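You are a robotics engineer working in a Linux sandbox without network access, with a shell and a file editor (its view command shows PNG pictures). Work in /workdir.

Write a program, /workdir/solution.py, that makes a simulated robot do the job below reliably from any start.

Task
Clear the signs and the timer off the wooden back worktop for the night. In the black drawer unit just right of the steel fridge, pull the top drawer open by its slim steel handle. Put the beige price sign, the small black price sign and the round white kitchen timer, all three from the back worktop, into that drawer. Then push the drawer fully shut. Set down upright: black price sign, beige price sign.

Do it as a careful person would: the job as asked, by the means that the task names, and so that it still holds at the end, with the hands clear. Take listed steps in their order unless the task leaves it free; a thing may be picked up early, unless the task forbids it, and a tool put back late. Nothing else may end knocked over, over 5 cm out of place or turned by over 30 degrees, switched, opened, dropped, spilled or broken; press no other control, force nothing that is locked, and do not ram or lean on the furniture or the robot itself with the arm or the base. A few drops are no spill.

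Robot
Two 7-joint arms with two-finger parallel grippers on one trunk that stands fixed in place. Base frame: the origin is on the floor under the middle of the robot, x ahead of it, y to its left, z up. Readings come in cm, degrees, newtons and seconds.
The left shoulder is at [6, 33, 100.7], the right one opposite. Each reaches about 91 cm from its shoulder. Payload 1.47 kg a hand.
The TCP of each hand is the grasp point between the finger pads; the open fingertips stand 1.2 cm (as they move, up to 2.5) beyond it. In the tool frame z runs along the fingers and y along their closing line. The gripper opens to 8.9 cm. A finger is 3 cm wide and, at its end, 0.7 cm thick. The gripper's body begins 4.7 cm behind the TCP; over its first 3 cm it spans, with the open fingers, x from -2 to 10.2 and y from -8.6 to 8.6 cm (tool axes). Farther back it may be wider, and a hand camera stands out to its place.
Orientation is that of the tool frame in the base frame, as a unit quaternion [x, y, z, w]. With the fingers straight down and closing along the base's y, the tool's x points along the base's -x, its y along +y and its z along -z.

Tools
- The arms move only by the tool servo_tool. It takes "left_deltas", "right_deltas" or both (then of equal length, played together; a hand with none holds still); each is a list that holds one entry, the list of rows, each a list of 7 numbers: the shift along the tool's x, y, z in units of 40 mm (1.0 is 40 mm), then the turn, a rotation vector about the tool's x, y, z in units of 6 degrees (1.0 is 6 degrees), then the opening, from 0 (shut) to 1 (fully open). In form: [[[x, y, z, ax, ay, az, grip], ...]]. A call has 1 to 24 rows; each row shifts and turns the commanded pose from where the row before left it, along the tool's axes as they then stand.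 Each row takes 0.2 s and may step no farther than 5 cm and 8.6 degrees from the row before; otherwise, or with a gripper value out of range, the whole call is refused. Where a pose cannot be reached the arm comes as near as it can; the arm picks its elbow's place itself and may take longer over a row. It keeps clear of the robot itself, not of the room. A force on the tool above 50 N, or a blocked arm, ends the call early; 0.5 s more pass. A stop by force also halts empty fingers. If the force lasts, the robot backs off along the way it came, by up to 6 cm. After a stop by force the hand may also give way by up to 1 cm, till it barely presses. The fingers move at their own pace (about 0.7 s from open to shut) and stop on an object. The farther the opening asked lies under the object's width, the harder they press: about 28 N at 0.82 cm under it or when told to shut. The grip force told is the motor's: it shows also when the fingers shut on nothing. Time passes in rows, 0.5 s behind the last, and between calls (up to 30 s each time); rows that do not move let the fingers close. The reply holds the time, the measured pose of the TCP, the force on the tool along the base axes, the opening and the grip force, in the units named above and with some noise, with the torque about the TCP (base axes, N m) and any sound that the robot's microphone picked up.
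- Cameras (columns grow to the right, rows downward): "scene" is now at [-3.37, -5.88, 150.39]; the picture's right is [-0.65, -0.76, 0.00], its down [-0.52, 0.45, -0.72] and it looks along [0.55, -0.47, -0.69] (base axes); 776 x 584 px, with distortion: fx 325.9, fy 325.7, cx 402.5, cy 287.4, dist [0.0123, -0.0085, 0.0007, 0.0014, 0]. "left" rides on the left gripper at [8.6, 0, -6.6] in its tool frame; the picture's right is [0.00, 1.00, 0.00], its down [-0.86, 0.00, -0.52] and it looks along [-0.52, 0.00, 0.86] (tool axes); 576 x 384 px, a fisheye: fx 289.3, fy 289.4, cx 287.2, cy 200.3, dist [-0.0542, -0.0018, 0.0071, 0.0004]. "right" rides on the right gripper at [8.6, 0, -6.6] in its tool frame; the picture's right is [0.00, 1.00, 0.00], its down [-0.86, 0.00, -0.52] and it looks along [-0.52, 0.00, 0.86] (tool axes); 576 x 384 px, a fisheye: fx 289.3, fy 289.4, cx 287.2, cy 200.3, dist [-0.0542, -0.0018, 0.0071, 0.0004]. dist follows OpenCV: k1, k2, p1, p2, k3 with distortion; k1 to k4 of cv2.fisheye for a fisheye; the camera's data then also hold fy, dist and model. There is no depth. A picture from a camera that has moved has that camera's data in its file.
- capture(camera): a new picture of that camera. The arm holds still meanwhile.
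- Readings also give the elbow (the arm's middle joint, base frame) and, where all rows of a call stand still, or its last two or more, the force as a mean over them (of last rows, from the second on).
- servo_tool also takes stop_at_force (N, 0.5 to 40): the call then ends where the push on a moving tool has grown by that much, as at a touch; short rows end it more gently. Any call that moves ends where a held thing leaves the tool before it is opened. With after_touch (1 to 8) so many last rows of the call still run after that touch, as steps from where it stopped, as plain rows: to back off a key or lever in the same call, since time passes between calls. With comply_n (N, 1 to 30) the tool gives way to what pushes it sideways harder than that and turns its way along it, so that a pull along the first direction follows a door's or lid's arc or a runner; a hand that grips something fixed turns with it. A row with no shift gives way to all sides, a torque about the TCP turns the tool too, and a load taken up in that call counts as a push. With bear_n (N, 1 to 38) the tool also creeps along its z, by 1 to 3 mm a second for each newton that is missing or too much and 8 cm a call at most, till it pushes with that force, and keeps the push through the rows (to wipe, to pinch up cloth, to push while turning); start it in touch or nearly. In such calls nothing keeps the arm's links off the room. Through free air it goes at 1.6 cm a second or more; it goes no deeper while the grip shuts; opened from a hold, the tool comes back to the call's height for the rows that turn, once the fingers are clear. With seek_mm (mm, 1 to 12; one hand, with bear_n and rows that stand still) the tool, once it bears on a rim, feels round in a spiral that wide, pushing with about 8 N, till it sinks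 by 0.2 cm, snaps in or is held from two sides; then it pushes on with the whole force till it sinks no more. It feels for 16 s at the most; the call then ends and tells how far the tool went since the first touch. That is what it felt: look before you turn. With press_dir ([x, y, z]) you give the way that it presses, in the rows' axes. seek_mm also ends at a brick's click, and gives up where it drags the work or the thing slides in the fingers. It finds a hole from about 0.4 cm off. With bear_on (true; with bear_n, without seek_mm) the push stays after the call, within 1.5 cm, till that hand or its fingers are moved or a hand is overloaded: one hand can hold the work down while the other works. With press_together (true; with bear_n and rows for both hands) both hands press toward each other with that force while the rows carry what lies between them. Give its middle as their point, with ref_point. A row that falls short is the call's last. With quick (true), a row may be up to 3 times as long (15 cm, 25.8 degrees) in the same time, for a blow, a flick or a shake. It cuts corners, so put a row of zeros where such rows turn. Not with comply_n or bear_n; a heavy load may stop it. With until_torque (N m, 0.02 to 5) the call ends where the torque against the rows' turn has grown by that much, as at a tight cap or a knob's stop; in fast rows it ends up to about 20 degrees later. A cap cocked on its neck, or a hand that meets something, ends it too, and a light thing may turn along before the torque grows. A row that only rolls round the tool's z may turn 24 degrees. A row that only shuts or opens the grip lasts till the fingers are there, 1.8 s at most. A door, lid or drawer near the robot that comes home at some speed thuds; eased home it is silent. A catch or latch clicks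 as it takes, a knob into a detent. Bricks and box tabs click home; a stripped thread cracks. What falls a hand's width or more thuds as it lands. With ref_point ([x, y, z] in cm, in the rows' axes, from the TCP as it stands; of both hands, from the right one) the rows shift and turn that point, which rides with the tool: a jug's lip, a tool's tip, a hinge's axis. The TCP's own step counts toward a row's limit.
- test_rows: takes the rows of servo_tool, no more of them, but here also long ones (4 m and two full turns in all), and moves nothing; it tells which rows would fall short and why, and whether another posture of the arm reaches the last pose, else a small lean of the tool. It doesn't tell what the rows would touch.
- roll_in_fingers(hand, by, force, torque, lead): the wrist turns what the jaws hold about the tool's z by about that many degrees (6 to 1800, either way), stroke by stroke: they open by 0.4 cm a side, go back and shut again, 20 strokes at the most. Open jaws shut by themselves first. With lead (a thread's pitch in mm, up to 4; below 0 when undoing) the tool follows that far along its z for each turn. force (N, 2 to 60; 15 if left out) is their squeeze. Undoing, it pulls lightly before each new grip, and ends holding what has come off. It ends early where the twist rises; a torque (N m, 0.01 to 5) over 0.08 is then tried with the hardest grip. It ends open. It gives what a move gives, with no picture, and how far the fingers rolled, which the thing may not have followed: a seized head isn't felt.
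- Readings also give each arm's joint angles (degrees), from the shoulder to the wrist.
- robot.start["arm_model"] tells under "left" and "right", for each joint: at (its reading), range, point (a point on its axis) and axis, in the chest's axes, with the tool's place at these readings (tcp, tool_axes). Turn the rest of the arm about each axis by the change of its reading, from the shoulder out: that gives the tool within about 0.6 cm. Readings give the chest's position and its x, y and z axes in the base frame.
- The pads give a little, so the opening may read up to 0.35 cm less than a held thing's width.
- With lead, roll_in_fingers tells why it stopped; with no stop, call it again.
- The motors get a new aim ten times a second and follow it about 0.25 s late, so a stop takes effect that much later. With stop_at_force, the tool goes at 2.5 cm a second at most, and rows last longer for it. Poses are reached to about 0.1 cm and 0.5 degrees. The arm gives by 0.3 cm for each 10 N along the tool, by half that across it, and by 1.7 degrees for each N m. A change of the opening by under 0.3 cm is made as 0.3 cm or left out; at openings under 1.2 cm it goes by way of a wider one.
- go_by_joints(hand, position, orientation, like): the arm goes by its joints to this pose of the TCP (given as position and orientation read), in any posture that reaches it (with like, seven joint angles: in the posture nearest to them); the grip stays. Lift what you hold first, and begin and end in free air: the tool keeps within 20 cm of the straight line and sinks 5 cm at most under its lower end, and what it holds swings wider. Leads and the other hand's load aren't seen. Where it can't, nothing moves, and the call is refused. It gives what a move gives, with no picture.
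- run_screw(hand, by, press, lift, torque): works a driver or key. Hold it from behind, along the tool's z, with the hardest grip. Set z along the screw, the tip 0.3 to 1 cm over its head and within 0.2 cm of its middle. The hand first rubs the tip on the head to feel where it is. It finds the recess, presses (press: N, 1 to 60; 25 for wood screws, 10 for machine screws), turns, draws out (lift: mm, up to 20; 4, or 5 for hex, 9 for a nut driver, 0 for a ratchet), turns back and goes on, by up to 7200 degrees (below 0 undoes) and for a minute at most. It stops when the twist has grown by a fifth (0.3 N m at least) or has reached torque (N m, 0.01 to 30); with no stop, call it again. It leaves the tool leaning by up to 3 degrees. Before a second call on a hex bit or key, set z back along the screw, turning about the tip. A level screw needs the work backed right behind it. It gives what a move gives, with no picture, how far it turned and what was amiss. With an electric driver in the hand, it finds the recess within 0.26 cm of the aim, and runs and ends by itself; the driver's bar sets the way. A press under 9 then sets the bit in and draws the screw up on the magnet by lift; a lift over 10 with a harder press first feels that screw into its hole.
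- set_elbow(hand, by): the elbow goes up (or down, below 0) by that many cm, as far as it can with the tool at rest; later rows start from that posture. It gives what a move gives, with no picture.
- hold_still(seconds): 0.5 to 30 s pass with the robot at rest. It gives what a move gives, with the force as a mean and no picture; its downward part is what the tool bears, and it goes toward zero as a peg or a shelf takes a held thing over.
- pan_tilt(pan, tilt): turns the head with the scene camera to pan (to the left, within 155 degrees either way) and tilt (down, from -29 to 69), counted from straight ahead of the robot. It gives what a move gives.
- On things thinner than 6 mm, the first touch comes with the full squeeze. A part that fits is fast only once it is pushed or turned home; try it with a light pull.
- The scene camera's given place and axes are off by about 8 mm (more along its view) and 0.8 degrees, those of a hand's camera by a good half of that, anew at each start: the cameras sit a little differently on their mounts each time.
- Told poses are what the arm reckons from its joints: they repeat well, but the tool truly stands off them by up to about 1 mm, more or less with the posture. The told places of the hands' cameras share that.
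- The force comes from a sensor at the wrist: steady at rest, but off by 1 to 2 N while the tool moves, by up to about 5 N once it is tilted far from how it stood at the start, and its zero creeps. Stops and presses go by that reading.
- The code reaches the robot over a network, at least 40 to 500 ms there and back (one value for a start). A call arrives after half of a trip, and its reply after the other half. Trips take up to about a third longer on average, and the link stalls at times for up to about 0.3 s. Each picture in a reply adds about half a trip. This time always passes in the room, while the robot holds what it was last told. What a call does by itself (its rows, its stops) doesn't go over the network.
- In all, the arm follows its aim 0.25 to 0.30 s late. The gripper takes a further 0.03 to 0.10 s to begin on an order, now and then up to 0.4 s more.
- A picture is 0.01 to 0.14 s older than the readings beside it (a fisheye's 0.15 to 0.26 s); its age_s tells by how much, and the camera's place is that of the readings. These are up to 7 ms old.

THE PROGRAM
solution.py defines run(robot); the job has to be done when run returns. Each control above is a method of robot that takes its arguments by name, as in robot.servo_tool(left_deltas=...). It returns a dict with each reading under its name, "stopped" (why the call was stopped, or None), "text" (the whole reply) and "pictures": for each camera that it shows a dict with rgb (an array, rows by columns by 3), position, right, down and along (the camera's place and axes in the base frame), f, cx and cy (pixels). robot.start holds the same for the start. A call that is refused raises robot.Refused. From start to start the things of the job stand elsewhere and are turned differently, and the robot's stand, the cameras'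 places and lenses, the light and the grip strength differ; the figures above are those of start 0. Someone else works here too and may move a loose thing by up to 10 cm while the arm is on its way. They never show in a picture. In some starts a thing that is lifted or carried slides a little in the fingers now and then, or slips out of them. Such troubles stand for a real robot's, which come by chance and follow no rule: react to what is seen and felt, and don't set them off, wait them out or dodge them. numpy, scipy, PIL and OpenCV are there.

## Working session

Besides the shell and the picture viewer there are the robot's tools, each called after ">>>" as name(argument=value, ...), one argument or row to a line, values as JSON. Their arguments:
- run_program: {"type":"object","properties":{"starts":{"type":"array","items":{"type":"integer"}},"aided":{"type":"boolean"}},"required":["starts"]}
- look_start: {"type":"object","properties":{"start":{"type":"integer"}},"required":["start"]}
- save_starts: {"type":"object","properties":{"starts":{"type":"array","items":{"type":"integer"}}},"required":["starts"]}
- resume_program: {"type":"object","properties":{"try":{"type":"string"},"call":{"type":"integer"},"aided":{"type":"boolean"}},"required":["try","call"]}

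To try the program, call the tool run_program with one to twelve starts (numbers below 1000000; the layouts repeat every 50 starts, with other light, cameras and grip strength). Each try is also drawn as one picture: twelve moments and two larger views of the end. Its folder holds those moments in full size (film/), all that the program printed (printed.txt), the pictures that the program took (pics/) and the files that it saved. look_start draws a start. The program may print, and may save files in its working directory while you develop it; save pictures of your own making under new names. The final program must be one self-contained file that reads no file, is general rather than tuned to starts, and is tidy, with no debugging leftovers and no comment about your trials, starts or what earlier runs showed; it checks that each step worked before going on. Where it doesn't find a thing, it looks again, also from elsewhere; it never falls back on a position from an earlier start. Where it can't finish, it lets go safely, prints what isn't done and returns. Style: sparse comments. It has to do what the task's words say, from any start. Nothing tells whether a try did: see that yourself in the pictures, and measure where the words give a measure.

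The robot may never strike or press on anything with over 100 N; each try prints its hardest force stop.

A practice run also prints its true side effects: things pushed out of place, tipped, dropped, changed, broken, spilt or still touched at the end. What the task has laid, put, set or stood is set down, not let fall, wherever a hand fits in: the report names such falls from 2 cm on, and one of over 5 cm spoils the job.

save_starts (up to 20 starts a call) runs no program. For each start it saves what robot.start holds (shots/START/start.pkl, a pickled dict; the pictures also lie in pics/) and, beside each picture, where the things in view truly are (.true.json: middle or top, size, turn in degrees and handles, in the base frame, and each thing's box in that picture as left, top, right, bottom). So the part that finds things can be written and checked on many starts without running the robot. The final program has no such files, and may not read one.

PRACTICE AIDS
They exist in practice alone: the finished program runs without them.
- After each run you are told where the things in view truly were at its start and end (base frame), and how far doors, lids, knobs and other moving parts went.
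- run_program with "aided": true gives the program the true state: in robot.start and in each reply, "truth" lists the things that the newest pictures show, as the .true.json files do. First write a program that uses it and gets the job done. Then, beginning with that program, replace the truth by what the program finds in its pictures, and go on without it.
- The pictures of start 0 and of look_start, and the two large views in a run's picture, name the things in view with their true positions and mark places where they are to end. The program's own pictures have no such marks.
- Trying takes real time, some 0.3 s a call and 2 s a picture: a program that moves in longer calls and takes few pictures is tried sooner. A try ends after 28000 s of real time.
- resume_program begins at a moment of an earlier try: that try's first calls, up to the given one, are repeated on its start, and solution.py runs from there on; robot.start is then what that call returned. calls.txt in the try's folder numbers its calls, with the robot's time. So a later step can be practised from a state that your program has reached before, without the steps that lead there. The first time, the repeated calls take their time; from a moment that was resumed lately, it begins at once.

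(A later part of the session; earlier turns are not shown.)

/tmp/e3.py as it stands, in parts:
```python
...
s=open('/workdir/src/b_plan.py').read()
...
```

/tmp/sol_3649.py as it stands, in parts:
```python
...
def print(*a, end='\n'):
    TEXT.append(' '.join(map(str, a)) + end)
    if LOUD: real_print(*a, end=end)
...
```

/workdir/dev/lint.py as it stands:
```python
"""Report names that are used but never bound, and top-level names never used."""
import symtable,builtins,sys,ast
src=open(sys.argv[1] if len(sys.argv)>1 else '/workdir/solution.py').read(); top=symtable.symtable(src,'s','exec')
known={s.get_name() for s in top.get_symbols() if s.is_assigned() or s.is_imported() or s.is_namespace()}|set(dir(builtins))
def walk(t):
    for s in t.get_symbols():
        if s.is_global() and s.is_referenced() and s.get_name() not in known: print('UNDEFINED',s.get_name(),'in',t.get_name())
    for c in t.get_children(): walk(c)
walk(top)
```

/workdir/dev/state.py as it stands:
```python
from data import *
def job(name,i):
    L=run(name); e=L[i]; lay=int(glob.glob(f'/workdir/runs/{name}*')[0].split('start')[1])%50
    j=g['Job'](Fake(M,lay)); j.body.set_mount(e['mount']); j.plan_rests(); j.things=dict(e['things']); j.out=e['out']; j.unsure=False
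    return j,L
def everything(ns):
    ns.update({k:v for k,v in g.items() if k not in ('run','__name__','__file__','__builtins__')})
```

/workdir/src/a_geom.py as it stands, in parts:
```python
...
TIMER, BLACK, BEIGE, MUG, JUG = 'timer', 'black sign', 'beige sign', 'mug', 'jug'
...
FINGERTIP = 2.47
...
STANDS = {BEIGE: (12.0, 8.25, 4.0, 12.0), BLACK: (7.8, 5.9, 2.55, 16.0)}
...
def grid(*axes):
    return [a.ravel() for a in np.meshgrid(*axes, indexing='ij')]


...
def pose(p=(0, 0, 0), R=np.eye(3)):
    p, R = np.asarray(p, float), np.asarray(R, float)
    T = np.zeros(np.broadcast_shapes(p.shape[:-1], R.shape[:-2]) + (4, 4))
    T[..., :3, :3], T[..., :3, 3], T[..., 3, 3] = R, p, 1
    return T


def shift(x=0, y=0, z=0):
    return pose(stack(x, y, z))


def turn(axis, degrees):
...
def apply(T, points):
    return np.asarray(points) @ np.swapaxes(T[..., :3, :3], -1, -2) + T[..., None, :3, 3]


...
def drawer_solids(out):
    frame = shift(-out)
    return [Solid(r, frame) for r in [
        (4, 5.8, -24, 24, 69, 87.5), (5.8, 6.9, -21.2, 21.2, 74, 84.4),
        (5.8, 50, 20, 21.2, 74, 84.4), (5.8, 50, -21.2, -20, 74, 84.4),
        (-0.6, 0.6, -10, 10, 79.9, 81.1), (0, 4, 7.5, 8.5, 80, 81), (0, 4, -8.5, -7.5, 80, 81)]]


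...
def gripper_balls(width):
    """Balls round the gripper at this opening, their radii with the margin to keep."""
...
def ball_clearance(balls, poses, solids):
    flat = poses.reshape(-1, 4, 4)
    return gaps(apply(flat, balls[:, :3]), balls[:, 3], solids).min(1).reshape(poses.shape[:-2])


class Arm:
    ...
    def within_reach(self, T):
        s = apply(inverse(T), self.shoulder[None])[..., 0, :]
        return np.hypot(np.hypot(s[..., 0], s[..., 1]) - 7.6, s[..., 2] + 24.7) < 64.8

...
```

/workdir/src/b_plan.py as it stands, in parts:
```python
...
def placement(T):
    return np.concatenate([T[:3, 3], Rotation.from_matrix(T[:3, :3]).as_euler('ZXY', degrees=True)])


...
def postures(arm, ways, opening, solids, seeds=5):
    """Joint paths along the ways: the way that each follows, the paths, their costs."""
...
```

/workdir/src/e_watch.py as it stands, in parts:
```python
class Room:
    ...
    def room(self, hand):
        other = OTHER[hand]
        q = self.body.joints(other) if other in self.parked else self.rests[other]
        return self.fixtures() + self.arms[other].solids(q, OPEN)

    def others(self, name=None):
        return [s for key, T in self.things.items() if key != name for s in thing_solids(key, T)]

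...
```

View /workdir/runs/043_start41/film.png

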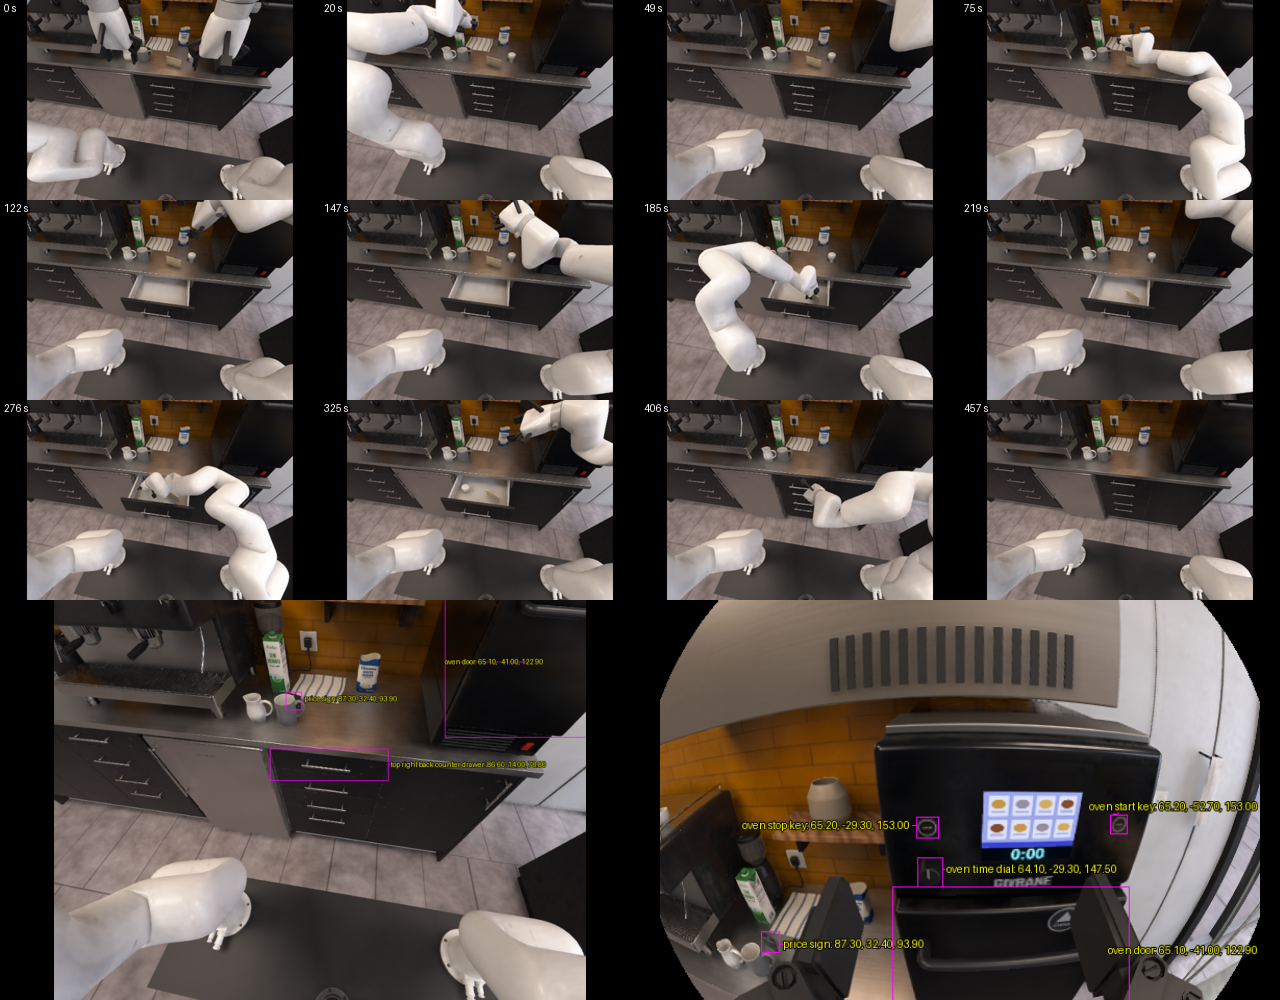

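View /workdir/runs/043_start45/film.png

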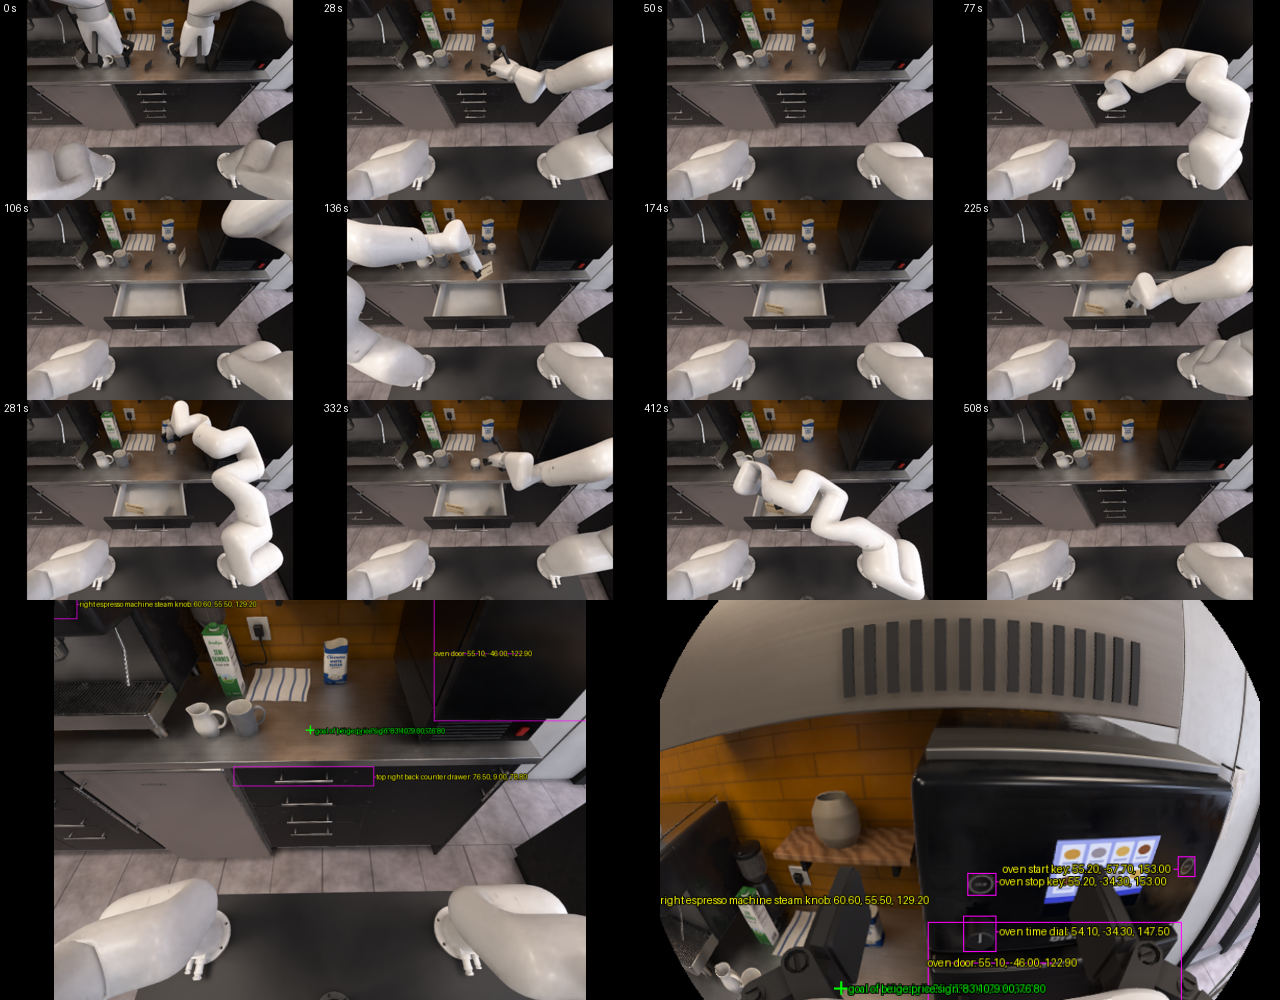

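>>> save_starts(
  starts=[40,41,42,43,44,45,46,47,48,49],
)

```text
shots/40: start.pkl, pics/000_scene.true.json, pics/000_right.true.json, pics/000_left.true.json
shots/41: start.pkl, pics/000_scene.true.json, pics/000_right.true.json, pics/000_left.true.json
shots/42: start.pkl, pics/000_scene.true.json, pics/000_right.true.json, pics/000_left.true.json
shots/43: start.pkl, pics/000_scene.true.json, pics/000_right.true.json, pics/000_left.true.json
shots/44: start.pkl, pics/000_scene.true.json, pics/000_right.true.json, pics/000_left.true.json
shots/45: start.pkl, pics/000_scene.true.json, pics/000_right.true.json, pics/000_left.true.json
shots/46: start.pkl, pics/000_scene.true.json, pics/000_right.true.json, pics/000_left.true.json
shots/47: start.pkl, pics/000_scene.true.json, pics/000_right.true.json, pics/000_left.true.json
shots/48: start.pkl, pics/000_scene.true.json, pics/000_right.true.json, pics/000_left.true.json
shots/49: start.pkl, pics/000_scene.true.json, pics/000_right.true.json, pics/000_left.true.json
```

```bash
cd /workdir; export OMP_NUM_THREADS=1 OPENBLAS_NUM_THREADS=1; (python3 dev/offline.py 41 48 > /tmp/o1.txt 2>&1 & python3 dev/offline.py 45 42 > /tmp/o2.txt 2>&1; wait); cat /tmp/o1.txt /tmp/o2.txt; python3 - <<'E'
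L=[l.split() for l in open('runs/043_start45/calls.txt')]
for n,t,_,k in L:
    if 235<float(t)<400: print({'go_by_joints':'j','capture':'C','servo_tool':'s'}[k]+('' if k=='go_by_joints' else '%s@%s'%(n,t)),end=' ')
E
ls runs/043_start45 runs/043_start45/film runs/043_start41/pics | head -90 | tr '\n' ' '
```

```text
start 41
  no truth mug
  no truth jug
  plan timer right 2.52 8.90 pitch 50.00 [0. 0.] 4.11 [-10.3 -10.   76.8 -90. ] slid 1.1 cpu 10
  plan beige sign left 0.34 4.60 pitch 78.00 [0. 0.] 0.45 [-10.3  10.   76.8  75. ] slid 3.0 cpu 2
  plan black sign left 8.95 6.80 pitch 27.00 [-15.  24.] 2.76 [  -6.7    5.    76.8 -120. ] slid 3.0 cpu 15
  plan timer right 2.52 8.90 pitch 50.00 [0. 0.] 1.66 [ -6.7 -12.5  76.8 -75. ] slid 3.0 cpu 1
  done widest 38.0 38 s; sim 332 calls 176 short 0 face [0.34, 0.34, 0.34]
start 48
  no truth mug
  no truth jug
  plan timer right 1.78 8.90 pitch 70.00 [0. 0.] 1.07 [ -10.3  -12.5   76.8 -105. ] slid 3.0 cpu 2
  plan beige sign right 1.39 4.60 pitch 62.00 [0. 0.] 0.84 [ -10.3   12.5   76.8 -135. ] slid 3.0 cpu 1
  plan black sign left 3.71 4.60 pitch 62.00 [  0. -12.] 1.23 [-10.3  -2.5  76.8  75. ] slid 3.0 cpu 3
  plan timer right 1.78 8.90 pitch 70.00 [0. 0.] 1.07 [ -10.3  -12.5   76.8 -105. ] slid 3.0 cpu 2
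  done widest 38.0 19 s; sim 300 calls 160 short 0 face [0.21, 0.33, 0.34]
start 45
  plan timer right 1.94 8.90 pitch 60.00 [0. 0.] 1.41 [-6.7 -5.  76.8 90. ] slid 3.0 cpu 2
  plan beige sign left 1.05 4.60 pitch 73.00 [0. 0.] 1.46 [ -15.8   10.    76.8 -105. ] slid 3.0 cpu 2
  plan black sign right 1.45 4.60 pitch 74.00 [0. 0.] 0.65 [-12.2 -10.   76.8 135. ] slid 3.0 cpu 2
  plan timer right 1.94 8.90 pitch 60.00 [0. 0.] 1.20 [-6.7 -5.  76.8 90. ] slid 3.0 cpu 2
  done widest 38.0 17 s; sim 276 calls 149 short 0 face [0.46, 0.48, 0.51]
start 42
  no truth mug
  no truth jug
  plan timer left 2.58 8.90 pitch 40.00 [0. 0.] 6.01 [-10.3  12.5  76.8 -75. ] slid 2.3 cpu 9
  plan beige sign left 0.39 4.60 pitch 78.00 [0. 0.] 0.32 [-10.3 -12.5  76.8  45. ] slid 3.0 cpu 2
  plan black sign left 2.80 4.60 pitch 86.00 [ 0. 12.] 2.91 [-15.8  -5.   76.8 -15. ] slid 1.9 cpu 18
  plan timer left 2.58 8.90 pitch 40.00 [0. 0.] 3.03 [-10.3  12.5  76.8 -75. ] slid 3.0 cpu 2
  done widest 38.0 40 s; sim 303 calls 162 short 0 face [0.49, 0.51, 0.51]
s100@237.0 j j j j j s106@245.6 C107@245.8 j j j j j C113@257.9 j C115@261.8 j j j j j j C122@272.8 j j s125@281.4 C126@281.6 s127@285.3 s128@287.2 s129@288.9 s130@292.2 s131@293.1 s132@294.8 j s134@298.0 C135@298.2 j j j j j C141@309.3 j j s144@320.1 C145@320.3 s146@322.6 j j j j C151@331.7 j j j C155@341.2 j j j s159@352.3 C160@352.5 s161@356.2 s162@358.2 s163@359.9 s164@363.8 s165@369.8 s166@373.6 s167@377.4 s168@379.2 s169@381.7 j j s172@385.8 C173@385.9 j C175@389.6 j C177@392.8 j j runs/043_start41/pics: 000_left.json 000_left.png 000_right.json 000_right.png 000_scene.json 000_scene.png 004_right.json 004_right.png 009_left.json 009_left.png 012_left.json 012_left.png 018_right.json 018_right.png 023_left.json 023_left.png 028_right.json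 028_right.png 033_left.json 033_left.png 036_left.json 036_left.png 041_right.json 041_right.png 058_right.json 058_right.png 065_left.json 065_left.png 072_right.json 072_right.png 081_left.json 081_left.png 096_left.json 096_left.png 102_right.json 102_right.png 107_left.json 107_left.png 112_right.json 112_right.png 114_right.json 114_right.png 121_left.json 121_left.png 129_right.json 129_right.png 145_right.json 145_right.png 151_left.json 151_left.png 157_right.json 157_right.png 161_right.json 161_right.png 166_left.json 166_left.png 170_right.json 170_right.png 174_right.json 174_right.png 178_right.json 178_right.png 183_right.json 183_right.png 190_left.json 190_left.png 207_right.json 207_right.png 229_right.json 229_right.png  runs/043_start45: calls.txt film film.png pics printed.txt solution.py  runs/043_start45/film: 00_0s.png 01_28s.png 02_50s.png 03_77s.png 04_106s.png 05_136s.png 06_174s.png 07_225s.png 08_281s.png 
```

```bash
cd /workdir; dev/build.sh a_geom.py b_plan.py c_vision.py d_body.py e_watch.py f_job.py y_debug.py; cat dev/data.py
```

```text
1825 /workdir/solution.py
import sys,pickle,glob,time; sys.path[:0]=['/workdir/dev']
import numpy as np,cv2
from fake import module,Fake
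M,g=module('a_geom.py','b_plan.py','c_vision.py','d_body.py','e_watch.py','f_job.py')
np.set_printoptions(precision=1,suppress=True,linewidth=200)
def run(name):
    f=glob.glob(f'/workdir/runs/{name}*/log.pkl')[0]; return pickle.load(open(f,'rb'))
def pic(e):
    d=dict(e['pic']); d['rgb']=cv2.imdecode(d.pop('png'),1); return d
def picture(e,mount=None):
    if 'P' not in e:
        P=e['P']=M.Picture(pic(e),e['mount']); P.camera=e['camera']; P.depth=e['depth'].astype(float)
    if mount is not None: e['P'].mount=mount
    return e['P']
def sheet(ims,cols,path='/tmp/sheet.png'):
    ims=list(ims)
    while len(ims)%cols: ims.append(ims[0]*0)
    cv2.imwrite(path,np.vstack([np.hstack(ims[i:i+cols]) for i in range(0,len(ims),cols)])[:,:,::-1])
def draw(P,T,outline,im=None,col=(0,255,0),zoom=1):
    if im is None: im=cv2.resize(P.rgb,None,fx=zoom,fy=zoom,interpolation=cv2.INTER_CUBIC)
    u,v,d=P.project(T[None],outline.reshape(-1,3)); uv=(np.stack([u[0],v[0]],1)+.5)*zoom-.5
    for a,b in uv.reshape(-1,2,2):
        if np.abs(a-b).max()<200*zoom and np.abs(a).max()<2000*zoom: cv2.line(im,tuple((a*16).astype(int).tolist()),tuple((b*16).astype(int).tolist()),col,1,cv2.LINE_AA,4)
    return im
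def crop(P,point,half=80,z=2,T=None,name=None,label=''):
    u,v,_=P.project(np.eye(4)[None],np.array([point],float)); c=np.array([u.mean(),v.mean()]).clip(half,P.size-half).astype(int)*z
    im=cv2.resize(P.rgb,None,fx=z,fy=z,interpolation=cv2.INTER_CUBIC)
    if T is not None:
        O=M.OUTLINES[name].edges; O=O.reshape(5,12,2,3)[:,:8].reshape(-1,2,3) if name in M.STANDS else O
        draw(P,T,O[::2],im,(0,255,0),z)
    im=im[c[1]-half*z:c[1]+half*z,c[0]-half*z:c[0]+half*z].copy(); cv2.putText(im,str(label),(3,14),0,.5,(255,255,0),1); return im
if __name__=='__main__':
    L=run(sys.argv[1]); pt=eval(sys.argv[2]); ns=eval(sys.argv[3]); half=int(sys.argv[4]) if len(sys.argv)>4 else 80
    sheet([crop(picture(L[i],L[-1]['mount']),pt,half,160//half or 1,label=i) for i in ns],4)
```

>>> run_program(
  starts=[41,45],
  aided=true,
)

```text
start 41: the program ran to its end; ended at 433 s after 183 calls; force stops 0; side effects: none; picture: runs/045_start41/film.png
truly, at the start (base frame, cm): top right back counter drawer middle [83.6, 14.0, 78.8], slid to 3.0 (shut 0.0, open 47.5); kitchen timer middle [82.6, -6.2, 92.7], turned -37.0 degrees; price sign middle [87.3, 32.4, 93.9], turned -108.0 degrees; beige price sign middle [71.4, 7.6, 95.0], turned 72.0 degrees
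truly, at the end (base frame, cm): top right back counter drawer middle [86.6, 14.0, 78.8], slid to 0.0 (shut 0.0, open 47.5); kitchen timer middle [84.1, 26.7, 78.5], turned 9.0 degrees; price sign middle [87.3, 32.4, 93.9], turned -108.0 degrees; beige price sign middle [78.6, 4.4, 80.8], turned 75.0 degrees; oven stop key middle [65.2, -29.3, 153.0], slid to -0.0 (shut 0.0, open 0.2); oven time dial middle [64.1, -29.3, 147.5], turned to 0.0 degrees (shut 0.0, open 180.0); oven start key middle [65.2, -52.7, 153.0], slid to -0.0 (shut 0.0, open 0.2); oven door middle [65.1, -41.0, 122.9], turned to 0.0 degrees (shut 0.0, open 88.0)
truly, parts that move: top right back counter drawer slides from 0 (shut) to 475 (open) mm: 30 at the start, -0 to 289.6 on the way, 0 at the end; dial turns from 0 (shut) to 355 (open) degrees: 0 at the start, 0 to 0.1 on the way, 0.1 at the end; oven door turns from 0 (shut) to 88 (open) degrees: 0 at the start, 0 to 0 on the way, 0 at the end; right espresso machine steam knob turns from 0 (shut) to 90 (open) degrees: 0 at the start, 0 to 0 on the way, 0 at the end; oven power switch turns from -9 (shut) to 9 (open) degrees: 9 at the start, 9 to 9 on the way, 9 at the end; second right back counter drawer slides from 0 (shut) to 475 (open) mm: 0 at the start, 0 to 0 on the way, 0 at the end; third right back counter drawer slides from 0 (shut) to 475 (open) mm: 0 at the start, 0 to 0 on the way, 0 at the end; right espresso machine brew knob turns from 0 (shut) to 60 (open) degrees: 0 at the start, 0 to 0 on the way, 0 at the end
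Left for now: no hand gets at the black sign.
Left for now: no hand gets at the black sign.
Not done: putting away the black sign.

start 45: the program ran to its end; ended at 516 s after 228 calls; force stops 0; side effects: none; picture: runs/045_start45/film.png
truly, at the start (base frame, cm): top right back counter drawer middle [73.5, 9.0, 78.8], slid to 3.0 (shut 0.0, open 47.5); kitchen timer middle [80.7, -5.5, 92.7], turned 66.0 degrees; price sign middle [63.0, 10.3, 93.9], turned 145.0 degrees; beige price sign middle [68.9, -11.3, 95.0], turned -24.0 degrees; oven door middle [55.1, -46.0, 122.9], turned to 0.0 degrees (shut 0.0, open 88.0); mug middle [67.0, 26.5, 95.7], turned -70.0 degrees; milk jug middle [65.0, 38.5, 96.0], turned -90.0 degrees
truly, at the end (base frame, cm): top right back counter drawer middle [76.5, 9.0, 78.8], slid to 0.0 (shut 0.0, open 47.5); kitchen timer middle [70.5, -0.8, 78.5], turned 89.0 degrees; top right back counter drawer inside top [83.1, 9.0, 76.8], turned -90.0 degrees; price sign middle [66.3, 13.0, 79.6], turned 150.0 degrees; beige price sign middle [68.1, 20.7, 80.8], turned -30.0 degrees; oven stop key middle [55.2, -34.3, 153.0], slid to -0.0 (shut 0.0, open 0.2); oven time dial middle [54.1, -34.3, 147.5], turned to 0.0 degrees (shut 0.0, open 180.0); oven start key middle [55.2, -57.7, 153.0], slid to -0.0 (shut 0.0, open 0.2); right espresso machine steam knob middle [60.6, 55.5, 129.2], turned to 0.0 degrees (shut 0.0, open 90.0); oven door middle [55.1, -46.0, 122.9], turned to 0.0 degrees (shut 0.0, open 88.0)
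truly, parts that move: top right back counter drawer slides from 0 (shut) to 475 (open) mm: 30 at the start, -0 to 288.3 on the way, 0 at the end; oven door turns from 0 (shut) to 88 (open) degrees: 0 at the start, 0 to 0 on the way, 0 at the end; right espresso machine steam knob turns from 0 (shut) to 90 (open) degrees: 0 at the start, 0 to 0 on the way, 0 at the end; dial turns from 0 (shut) to 355 (open) degrees: 0 at the start, 0 to 8.9 on the way, 1 at the end; coffee grinder speed dial turns from 0 (shut) to 120 (open) degrees: 0 at the start, 0 to 0 on the way, 0 at the end; second right back counter drawer slides from 0 (shut) to 475 (open) mm: 0 at the start, 0 to 0 on the way, 0 at the end; third right back counter drawer slides from 0 (shut) to 475 (open) mm: 0 at the start, 0 to 0 on the way, 0 at the end; oven power switch turns from -9 (shut) to 9 (open) degrees: 9 at the start, 9 to 9 on the way, 9 at the end
Done.
```

View /workdir/runs/043_start41/pics/107_left.png

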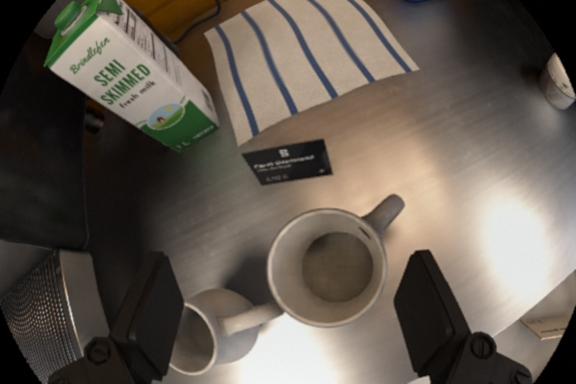

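```bash
cd /workdir; cut -c1-150 runs/045_start41/notes.txt | head -50; grep -v "^ sight" runs/045_start45/notes.txt | cut -c1-170 | tail -25
```

```text
mount [ 0.  0. -0.]
mount [-61.4 -12.9  -0.1]
mount [-61.9 -14.   -0.2]
drawer 3.20 pic 9 t 55.30
 sight mug [3, 4, 5, 6, 7, 8, 9] [ 14.6  18.4  91.  -61.6]  [649]
 sight jug [3, 4, 5, 6, 7, 8, 9] [ 13.5  30.6  91.  -83.2]  [341]
 sight timer [3, 4, 5, 6, 7, 8, 9] [ 21.  -20.1  91.   -0. ]  [553]
 sight beige sign [3, 4, 5, 6, 7, 8, 9] [11.3 -7.1 91.  73.1]  [525]
 sight black sign [3, 4, 5, 6, 7, 8, 9] [  24.9   19.2   91.  -110.6]  [143]
stroke right 28.92 1.15
drawer 29.00 pic 10 t 91.40
plan timer right 2.45 8.90 pitch 50.00 [0. 0.] 4.49 [-8.5 12.5 76.8 45. ] slid 3.0 cpu 20
 sight beige sign [11] [11.1 -6.8 91.  70.2]  [219, 55, 53, 51, 49]
 sight beige sign [11, 12] [11.2 -7.  91.  73.5]  [312, 94, 53, 50, 41]
plan beige sign left 0.34 4.60 pitch 78.00 [0. 0.] 0.47 [-10.3 -10.   76.8  75. ] slid 3.0 cpu 2
picked beige sign 0.28 t 150.00
  press 0.10 [-11.3  -9.8  82. ] 0.28
  press 7.30 [-11.3  -9.8  81.8] 0.28
carried beige sign [-10.2 -10.1  76.8  75.1] 
 sight beige sign [14] [-10.7 -10.5  76.8  75.1]  [336, 71, 61, 57, 51]
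 sight beige sign [14, 15] [-10.8 -10.6  76.8  75.5]  [305, 51, 46, 33, 26]
 sight black sign [16] [  24.6   18.6   91.  -108.5]  [230, 77, 70, 61, 53]
 sight black sign [16, 17] [  24.6   18.6   91.  -108.7]  [241, 89, 86, 46, 37]
NO PLAN black sign 5
ROOM black sign False
 sight timer [18] [ 20.5 -20.2  91.   -0. ]  [253, 81]
 sight timer [18, 19] [ 20.7 -20.3  91.   -0. ]  [356, 60]
plan timer right 2.45 8.90 pitch 50.00 [0. 0.] 1.71 [-6.7 12.5 76.8 45. ] slid 3.0 cpu 2
picked timer 6.19 t 241.30
  press 5.50 [-7.2 12.  81. ] 6.19
carried timer [-6.6 12.6 76.8 45. ] 
 sight timer [21] [-6.9 12.7 76.8 -0. ]  [200, 56]
 sight timer [21, 22] [-6.9 12.7 76.8 -0. ]  [203, 59]
 sight beige sign [23] [-10.6 -10.2  76.8  75.3]  [321, 107, 94, 93, 29]
 sight beige sign [23, 24] [-10.6 -10.2  76.8  74.8]  [389, 113, 64, 59, 55]
 sight black sign [25] [  24.5   18.8   91.  -109.2]  [192, 95, 61, 58, 54]
 sight black sign [25, 26] [  24.4   18.7   91.  -105.7]  [283, 95, 74, 71, 40]
NO PLAN black sign 5
ROOM black sign False
 sight beige sign [27] [-10.7 -10.6  76.8  75.2]  [340, 79, 79, 76, 65]
 sight beige sign [27, 28] [-10.6 -10.6  76.8  75.5]  [317, 45, 34, 34, 14]
 sight timer [29] [-6.9 12.6 76.8 -0. ]  [164, 55]
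 sight timer [29, 30] [-6.9 12.5 76.8 -0. ]  [353, 56]
stroke right 4.99 1.15
drawer 5.10 pic 31 t 382.80
  press 13.79 [-0.2  0.1 80.5] 1.12
stroke left -0.11 1.12
drawer 0.40 pic 32 t 428.60
cpu 74.33
plan beige sign right 1.01 4.60 pitch 73.00 [0. 0.] 0.95 [-13.9  10.   76.8 -30. ] slid 3.0 cpu 2
picked beige sign 0.29 t 176.10
  press -0.40 [-13.3  11.   82. ] 0.29
  press 4.00 [-13.3  11.   81.7] 0.29
carried beige sign [-13.8  10.1  76.8 -30.1] 
plan black sign right 1.45 4.60 pitch 74.00 [0. 0.] 1.06 [-13.9   5.   76.8 150. ] slid 3.0 cpu 2
picked black sign 0.29 t 268.10
  press 0.00 [-14.5   3.8  81.7] 0.29
  press 5.80 [-14.4   3.9  81.5] 0.29
carried black sign [-13.7   5.1  76.8 149.8] 
plan timer right 1.99 8.90 pitch 60.00 [0. 0.] 1.40 [-10.2  -7.5  76.8  30. ] slid 3.0 cpu 1
picked timer 6.21 t 345.10
STOP right 349.00 [ 17.7 -11.7  97.5] [] stopped in row 8 (right hand): the held thing left the tool; the commanded pose is now the measured one
LOST timer [ 18.3 -11.6  91.    0.2] 
plan timer right 1.70 8.90 pitch 70.00 [0. 0.] 0.89 [-10.2 -10.   76.8  30. ] slid 3.0 cpu 1
picked timer 6.21 t 386.40
  press 0.00 [-10.6 -10.3  81.2] 6.21
  press 4.10 [-10.6 -10.3  80.6] 6.21
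carried timer [-10.4 -10.   76.8  30.2] 
stroke right 5.12 1.12
drawer 5.40 pic 36 t 481.60
  press 14.38 [-0.4  0.  80.6] 1.15
stroke right 0.11 1.15
drawer 0.20 pic 37 t 508.00
cpu 72.22
```

```bash
cd /workdir; cat > /tmp/t41.py <<'E'
import sys; sys.path[:0]=['/workdir/dev']
from state import *
everything(globals())
j,L=job('045_start41',18)
T=j.things[BLACK]; print({k:placement(v)[:4] for k,v in j.things.items()})
width,length,depth,lean=STANDS[BLACK]
plate=T@turn('x',-lean)
balls=gripper_balls(0)
for hand,arm in j.arms.items():
  walls=j.room(hand)+j.others(BLACK)+drawer_solids(j.out)
  for label,p in dict(top0=(0,0,length),topL=(-3,0,length),topR=(3,0,length),sideL=(-4.6,0,length-1.2),sideLlow=(-4.6,0,length-3),sideR=(4.6,0,length-1.2)).items():
    P=apply(plate,[p])[0]
    hd,pitch,roll=grid(np.arange(-60,91,10),np.arange(10,91,5),np.arange(0,360,30))
    tools=pose(P)@turn('z',hd)@turn('y',90+pitch)@turn('z',roll)@shift(z=-FINGERTIP)
    gap=ball_clearance(balls,tools,walls); ok=np.nonzero(arm.within_reach(tools)&(gap>-1))[0]
    w,path,c=postures(arm,tools[ok,None],0,walls,3)
    i=ok[w[np.isfinite(c)]]; i=np.unique(i); i=i[np.argsort(-gap[i])]
    print(hand,label,P,(gap[i]>0).sum(),[(round(gap[k],1),hd[k],pitch[k],roll[k]) for k in i[:4]], 'maxpitch',pitch[i].max(initial=0))
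E
python3 /tmp/t41.py | sed 's/np.float64//g; s/np.int64//g; s/[()]//g'
```

```text
{'mug': array[ 14.6,  18.4,  91. , -61.6], 'jug': array[ 13.5,  30.6,  91. , -83.2], 'timer': array[ 21. , -20.1,  91. ,  -0. ], 'beige sign': array[-10.8, -10.6,  76.8,  75.5], 'black sign': array[  24.6,   18.6,   91. , -108.7]}
left top0 [26.2 18.1 96.7] 18 [1.1, -20, 60, 150, 0.9, -10, 60, 180, 0.9, 0, 60, 180, 0.7, 10, 60, 180] maxpitch 60
left topL [27.1 20.9 96.7] 22 [1.4, 0, 60, 150, 1.3, -20, 55, 120, 1.2, 0, 60, 180, 0.7, -30, 50, 120] maxpitch 60
left topR [25.2 15.2 96.7] 11 [0.6, -10, 60, 180, 0.6, -20, 60, 180, 0.5, -30, 60, 180, 0.4, -30, 60, 150] maxpitch 60
left sideL [27.3 22.5 95.5] 8 [0.6, -20, 55, 90, 0.4, 0, 60, 120, 0.4, -20, 55, 120, 0.3, -10, 55, 120] maxpitch 60
left sideLlow [26.9 22.7 93.8] 0 [-0.3, -10, 60, 270, -0.3, -10, 60, 90, -0.5, -20, 55, 60, -0.5, -20, 55, 240] maxpitch 60
left sideR [24.4 13.8 95.5] 2 [0.2, 50, 10, 270, 0.2, 50, 10, 90, -0.1, 50, 15, 90, -0.1, 50, 15, 270] maxpitch 65
right top0 [26.2 18.1 96.7] 0 [] maxpitch 0
right topL [27.1 20.9 96.7] 0 [] maxpitch 0
right topR [25.2 15.2 96.7] 0 [] maxpitch 0
right sideL [27.3 22.5 95.5] 0 [] maxpitch 0
right sideLlow [26.9 22.7 93.8] 0 [] maxpitch 0
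right sideR [24.4 13.8 95.5] 0 [] maxpitch 0
```

```bash
cd /workdir; ls; ls src dev; wc -l src/*; cat dev/build.sh; cat /tmp/t41.py
```

```text
__pycache__
dev
old
pics
runs
shots
solution.py
src
start0
tab.py
dev:
__pycache__
all.sh
base.py
build.sh
caps.txt
carve.pkl
carve.py
carve2.py
data.py
drawers.py
fake.py
fing.py
lines.py
lint.py
mont.py
notes.sh
offline.py
ov.py
prof.py
sheet.py
state.py
truth.py
viz.py

src:
a_geom.py
b_plan.py
c_vision.py
d_body.py
e_watch.py
f_job.py
x_drop.py
x_pull.py
x_resume.py
y_debug.py
  436 src/a_geom.py
  379 src/b_plan.py
  259 src/c_vision.py
  116 src/d_body.py
  234 src/e_watch.py
  301 src/f_job.py
   34 src/x_drop.py
   26 src/x_pull.py
   13 src/x_resume.py
  100 src/y_debug.py
 1898 total
#!/bin/bash
cd /workdir/src; cat "$@" > /workdir/solution.py; python3 -m py_compile /workdir/solution.py && wc -l /workdir/solution.py
python3 /workdir/dev/lint.py
import sys; sys.path[:0]=['/workdir/dev']
from state import *
everything(globals())
j,L=job('045_start41',18)
T=j.things[BLACK]; print({k:placement(v)[:4] for k,v in j.things.items()})
width,length,depth,lean=STANDS[BLACK]
plate=T@turn('x',-lean)
balls=gripper_balls(0)
for hand,arm in j.arms.items():
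  walls=j.room(hand)+j.others(BLACK)+drawer_solids(j.out)
  for label,p in dict(top0=(0,0,length),topL=(-3,0,length),topR=(3,0,length),sideL=(-4.6,0,length-1.2),sideLlow=(-4.6,0,length-3),sideR=(4.6,0,length-1.2)).items():
    P=apply(plate,[p])[0]
    hd,pitch,roll=grid(np.arange(-60,91,10),np.arange(10,91,5),np.arange(0,360,30))
    tools=pose(P)@turn('z',hd)@turn('y',90+pitch)@turn('z',roll)@shift(z=-FINGERTIP)
    gap=ball_clearance(balls,tools,walls); ok=np.nonzero(arm.within_reach(tools)&(gap>-1))[0]
    w,path,c=postures(arm,tools[ok,None],0,walls,3)
    i=ok[w[np.isfinite(c)]]; i=np.unique(i); i=i[np.argsort(-gap[i])]
    print(hand,label,P,(gap[i]>0).sum(),[(round(gap[k],1),hd[k],pitch[k],roll[k]) for k in i[:4]], 'maxpitch',pitch[i].max(initial=0))
```

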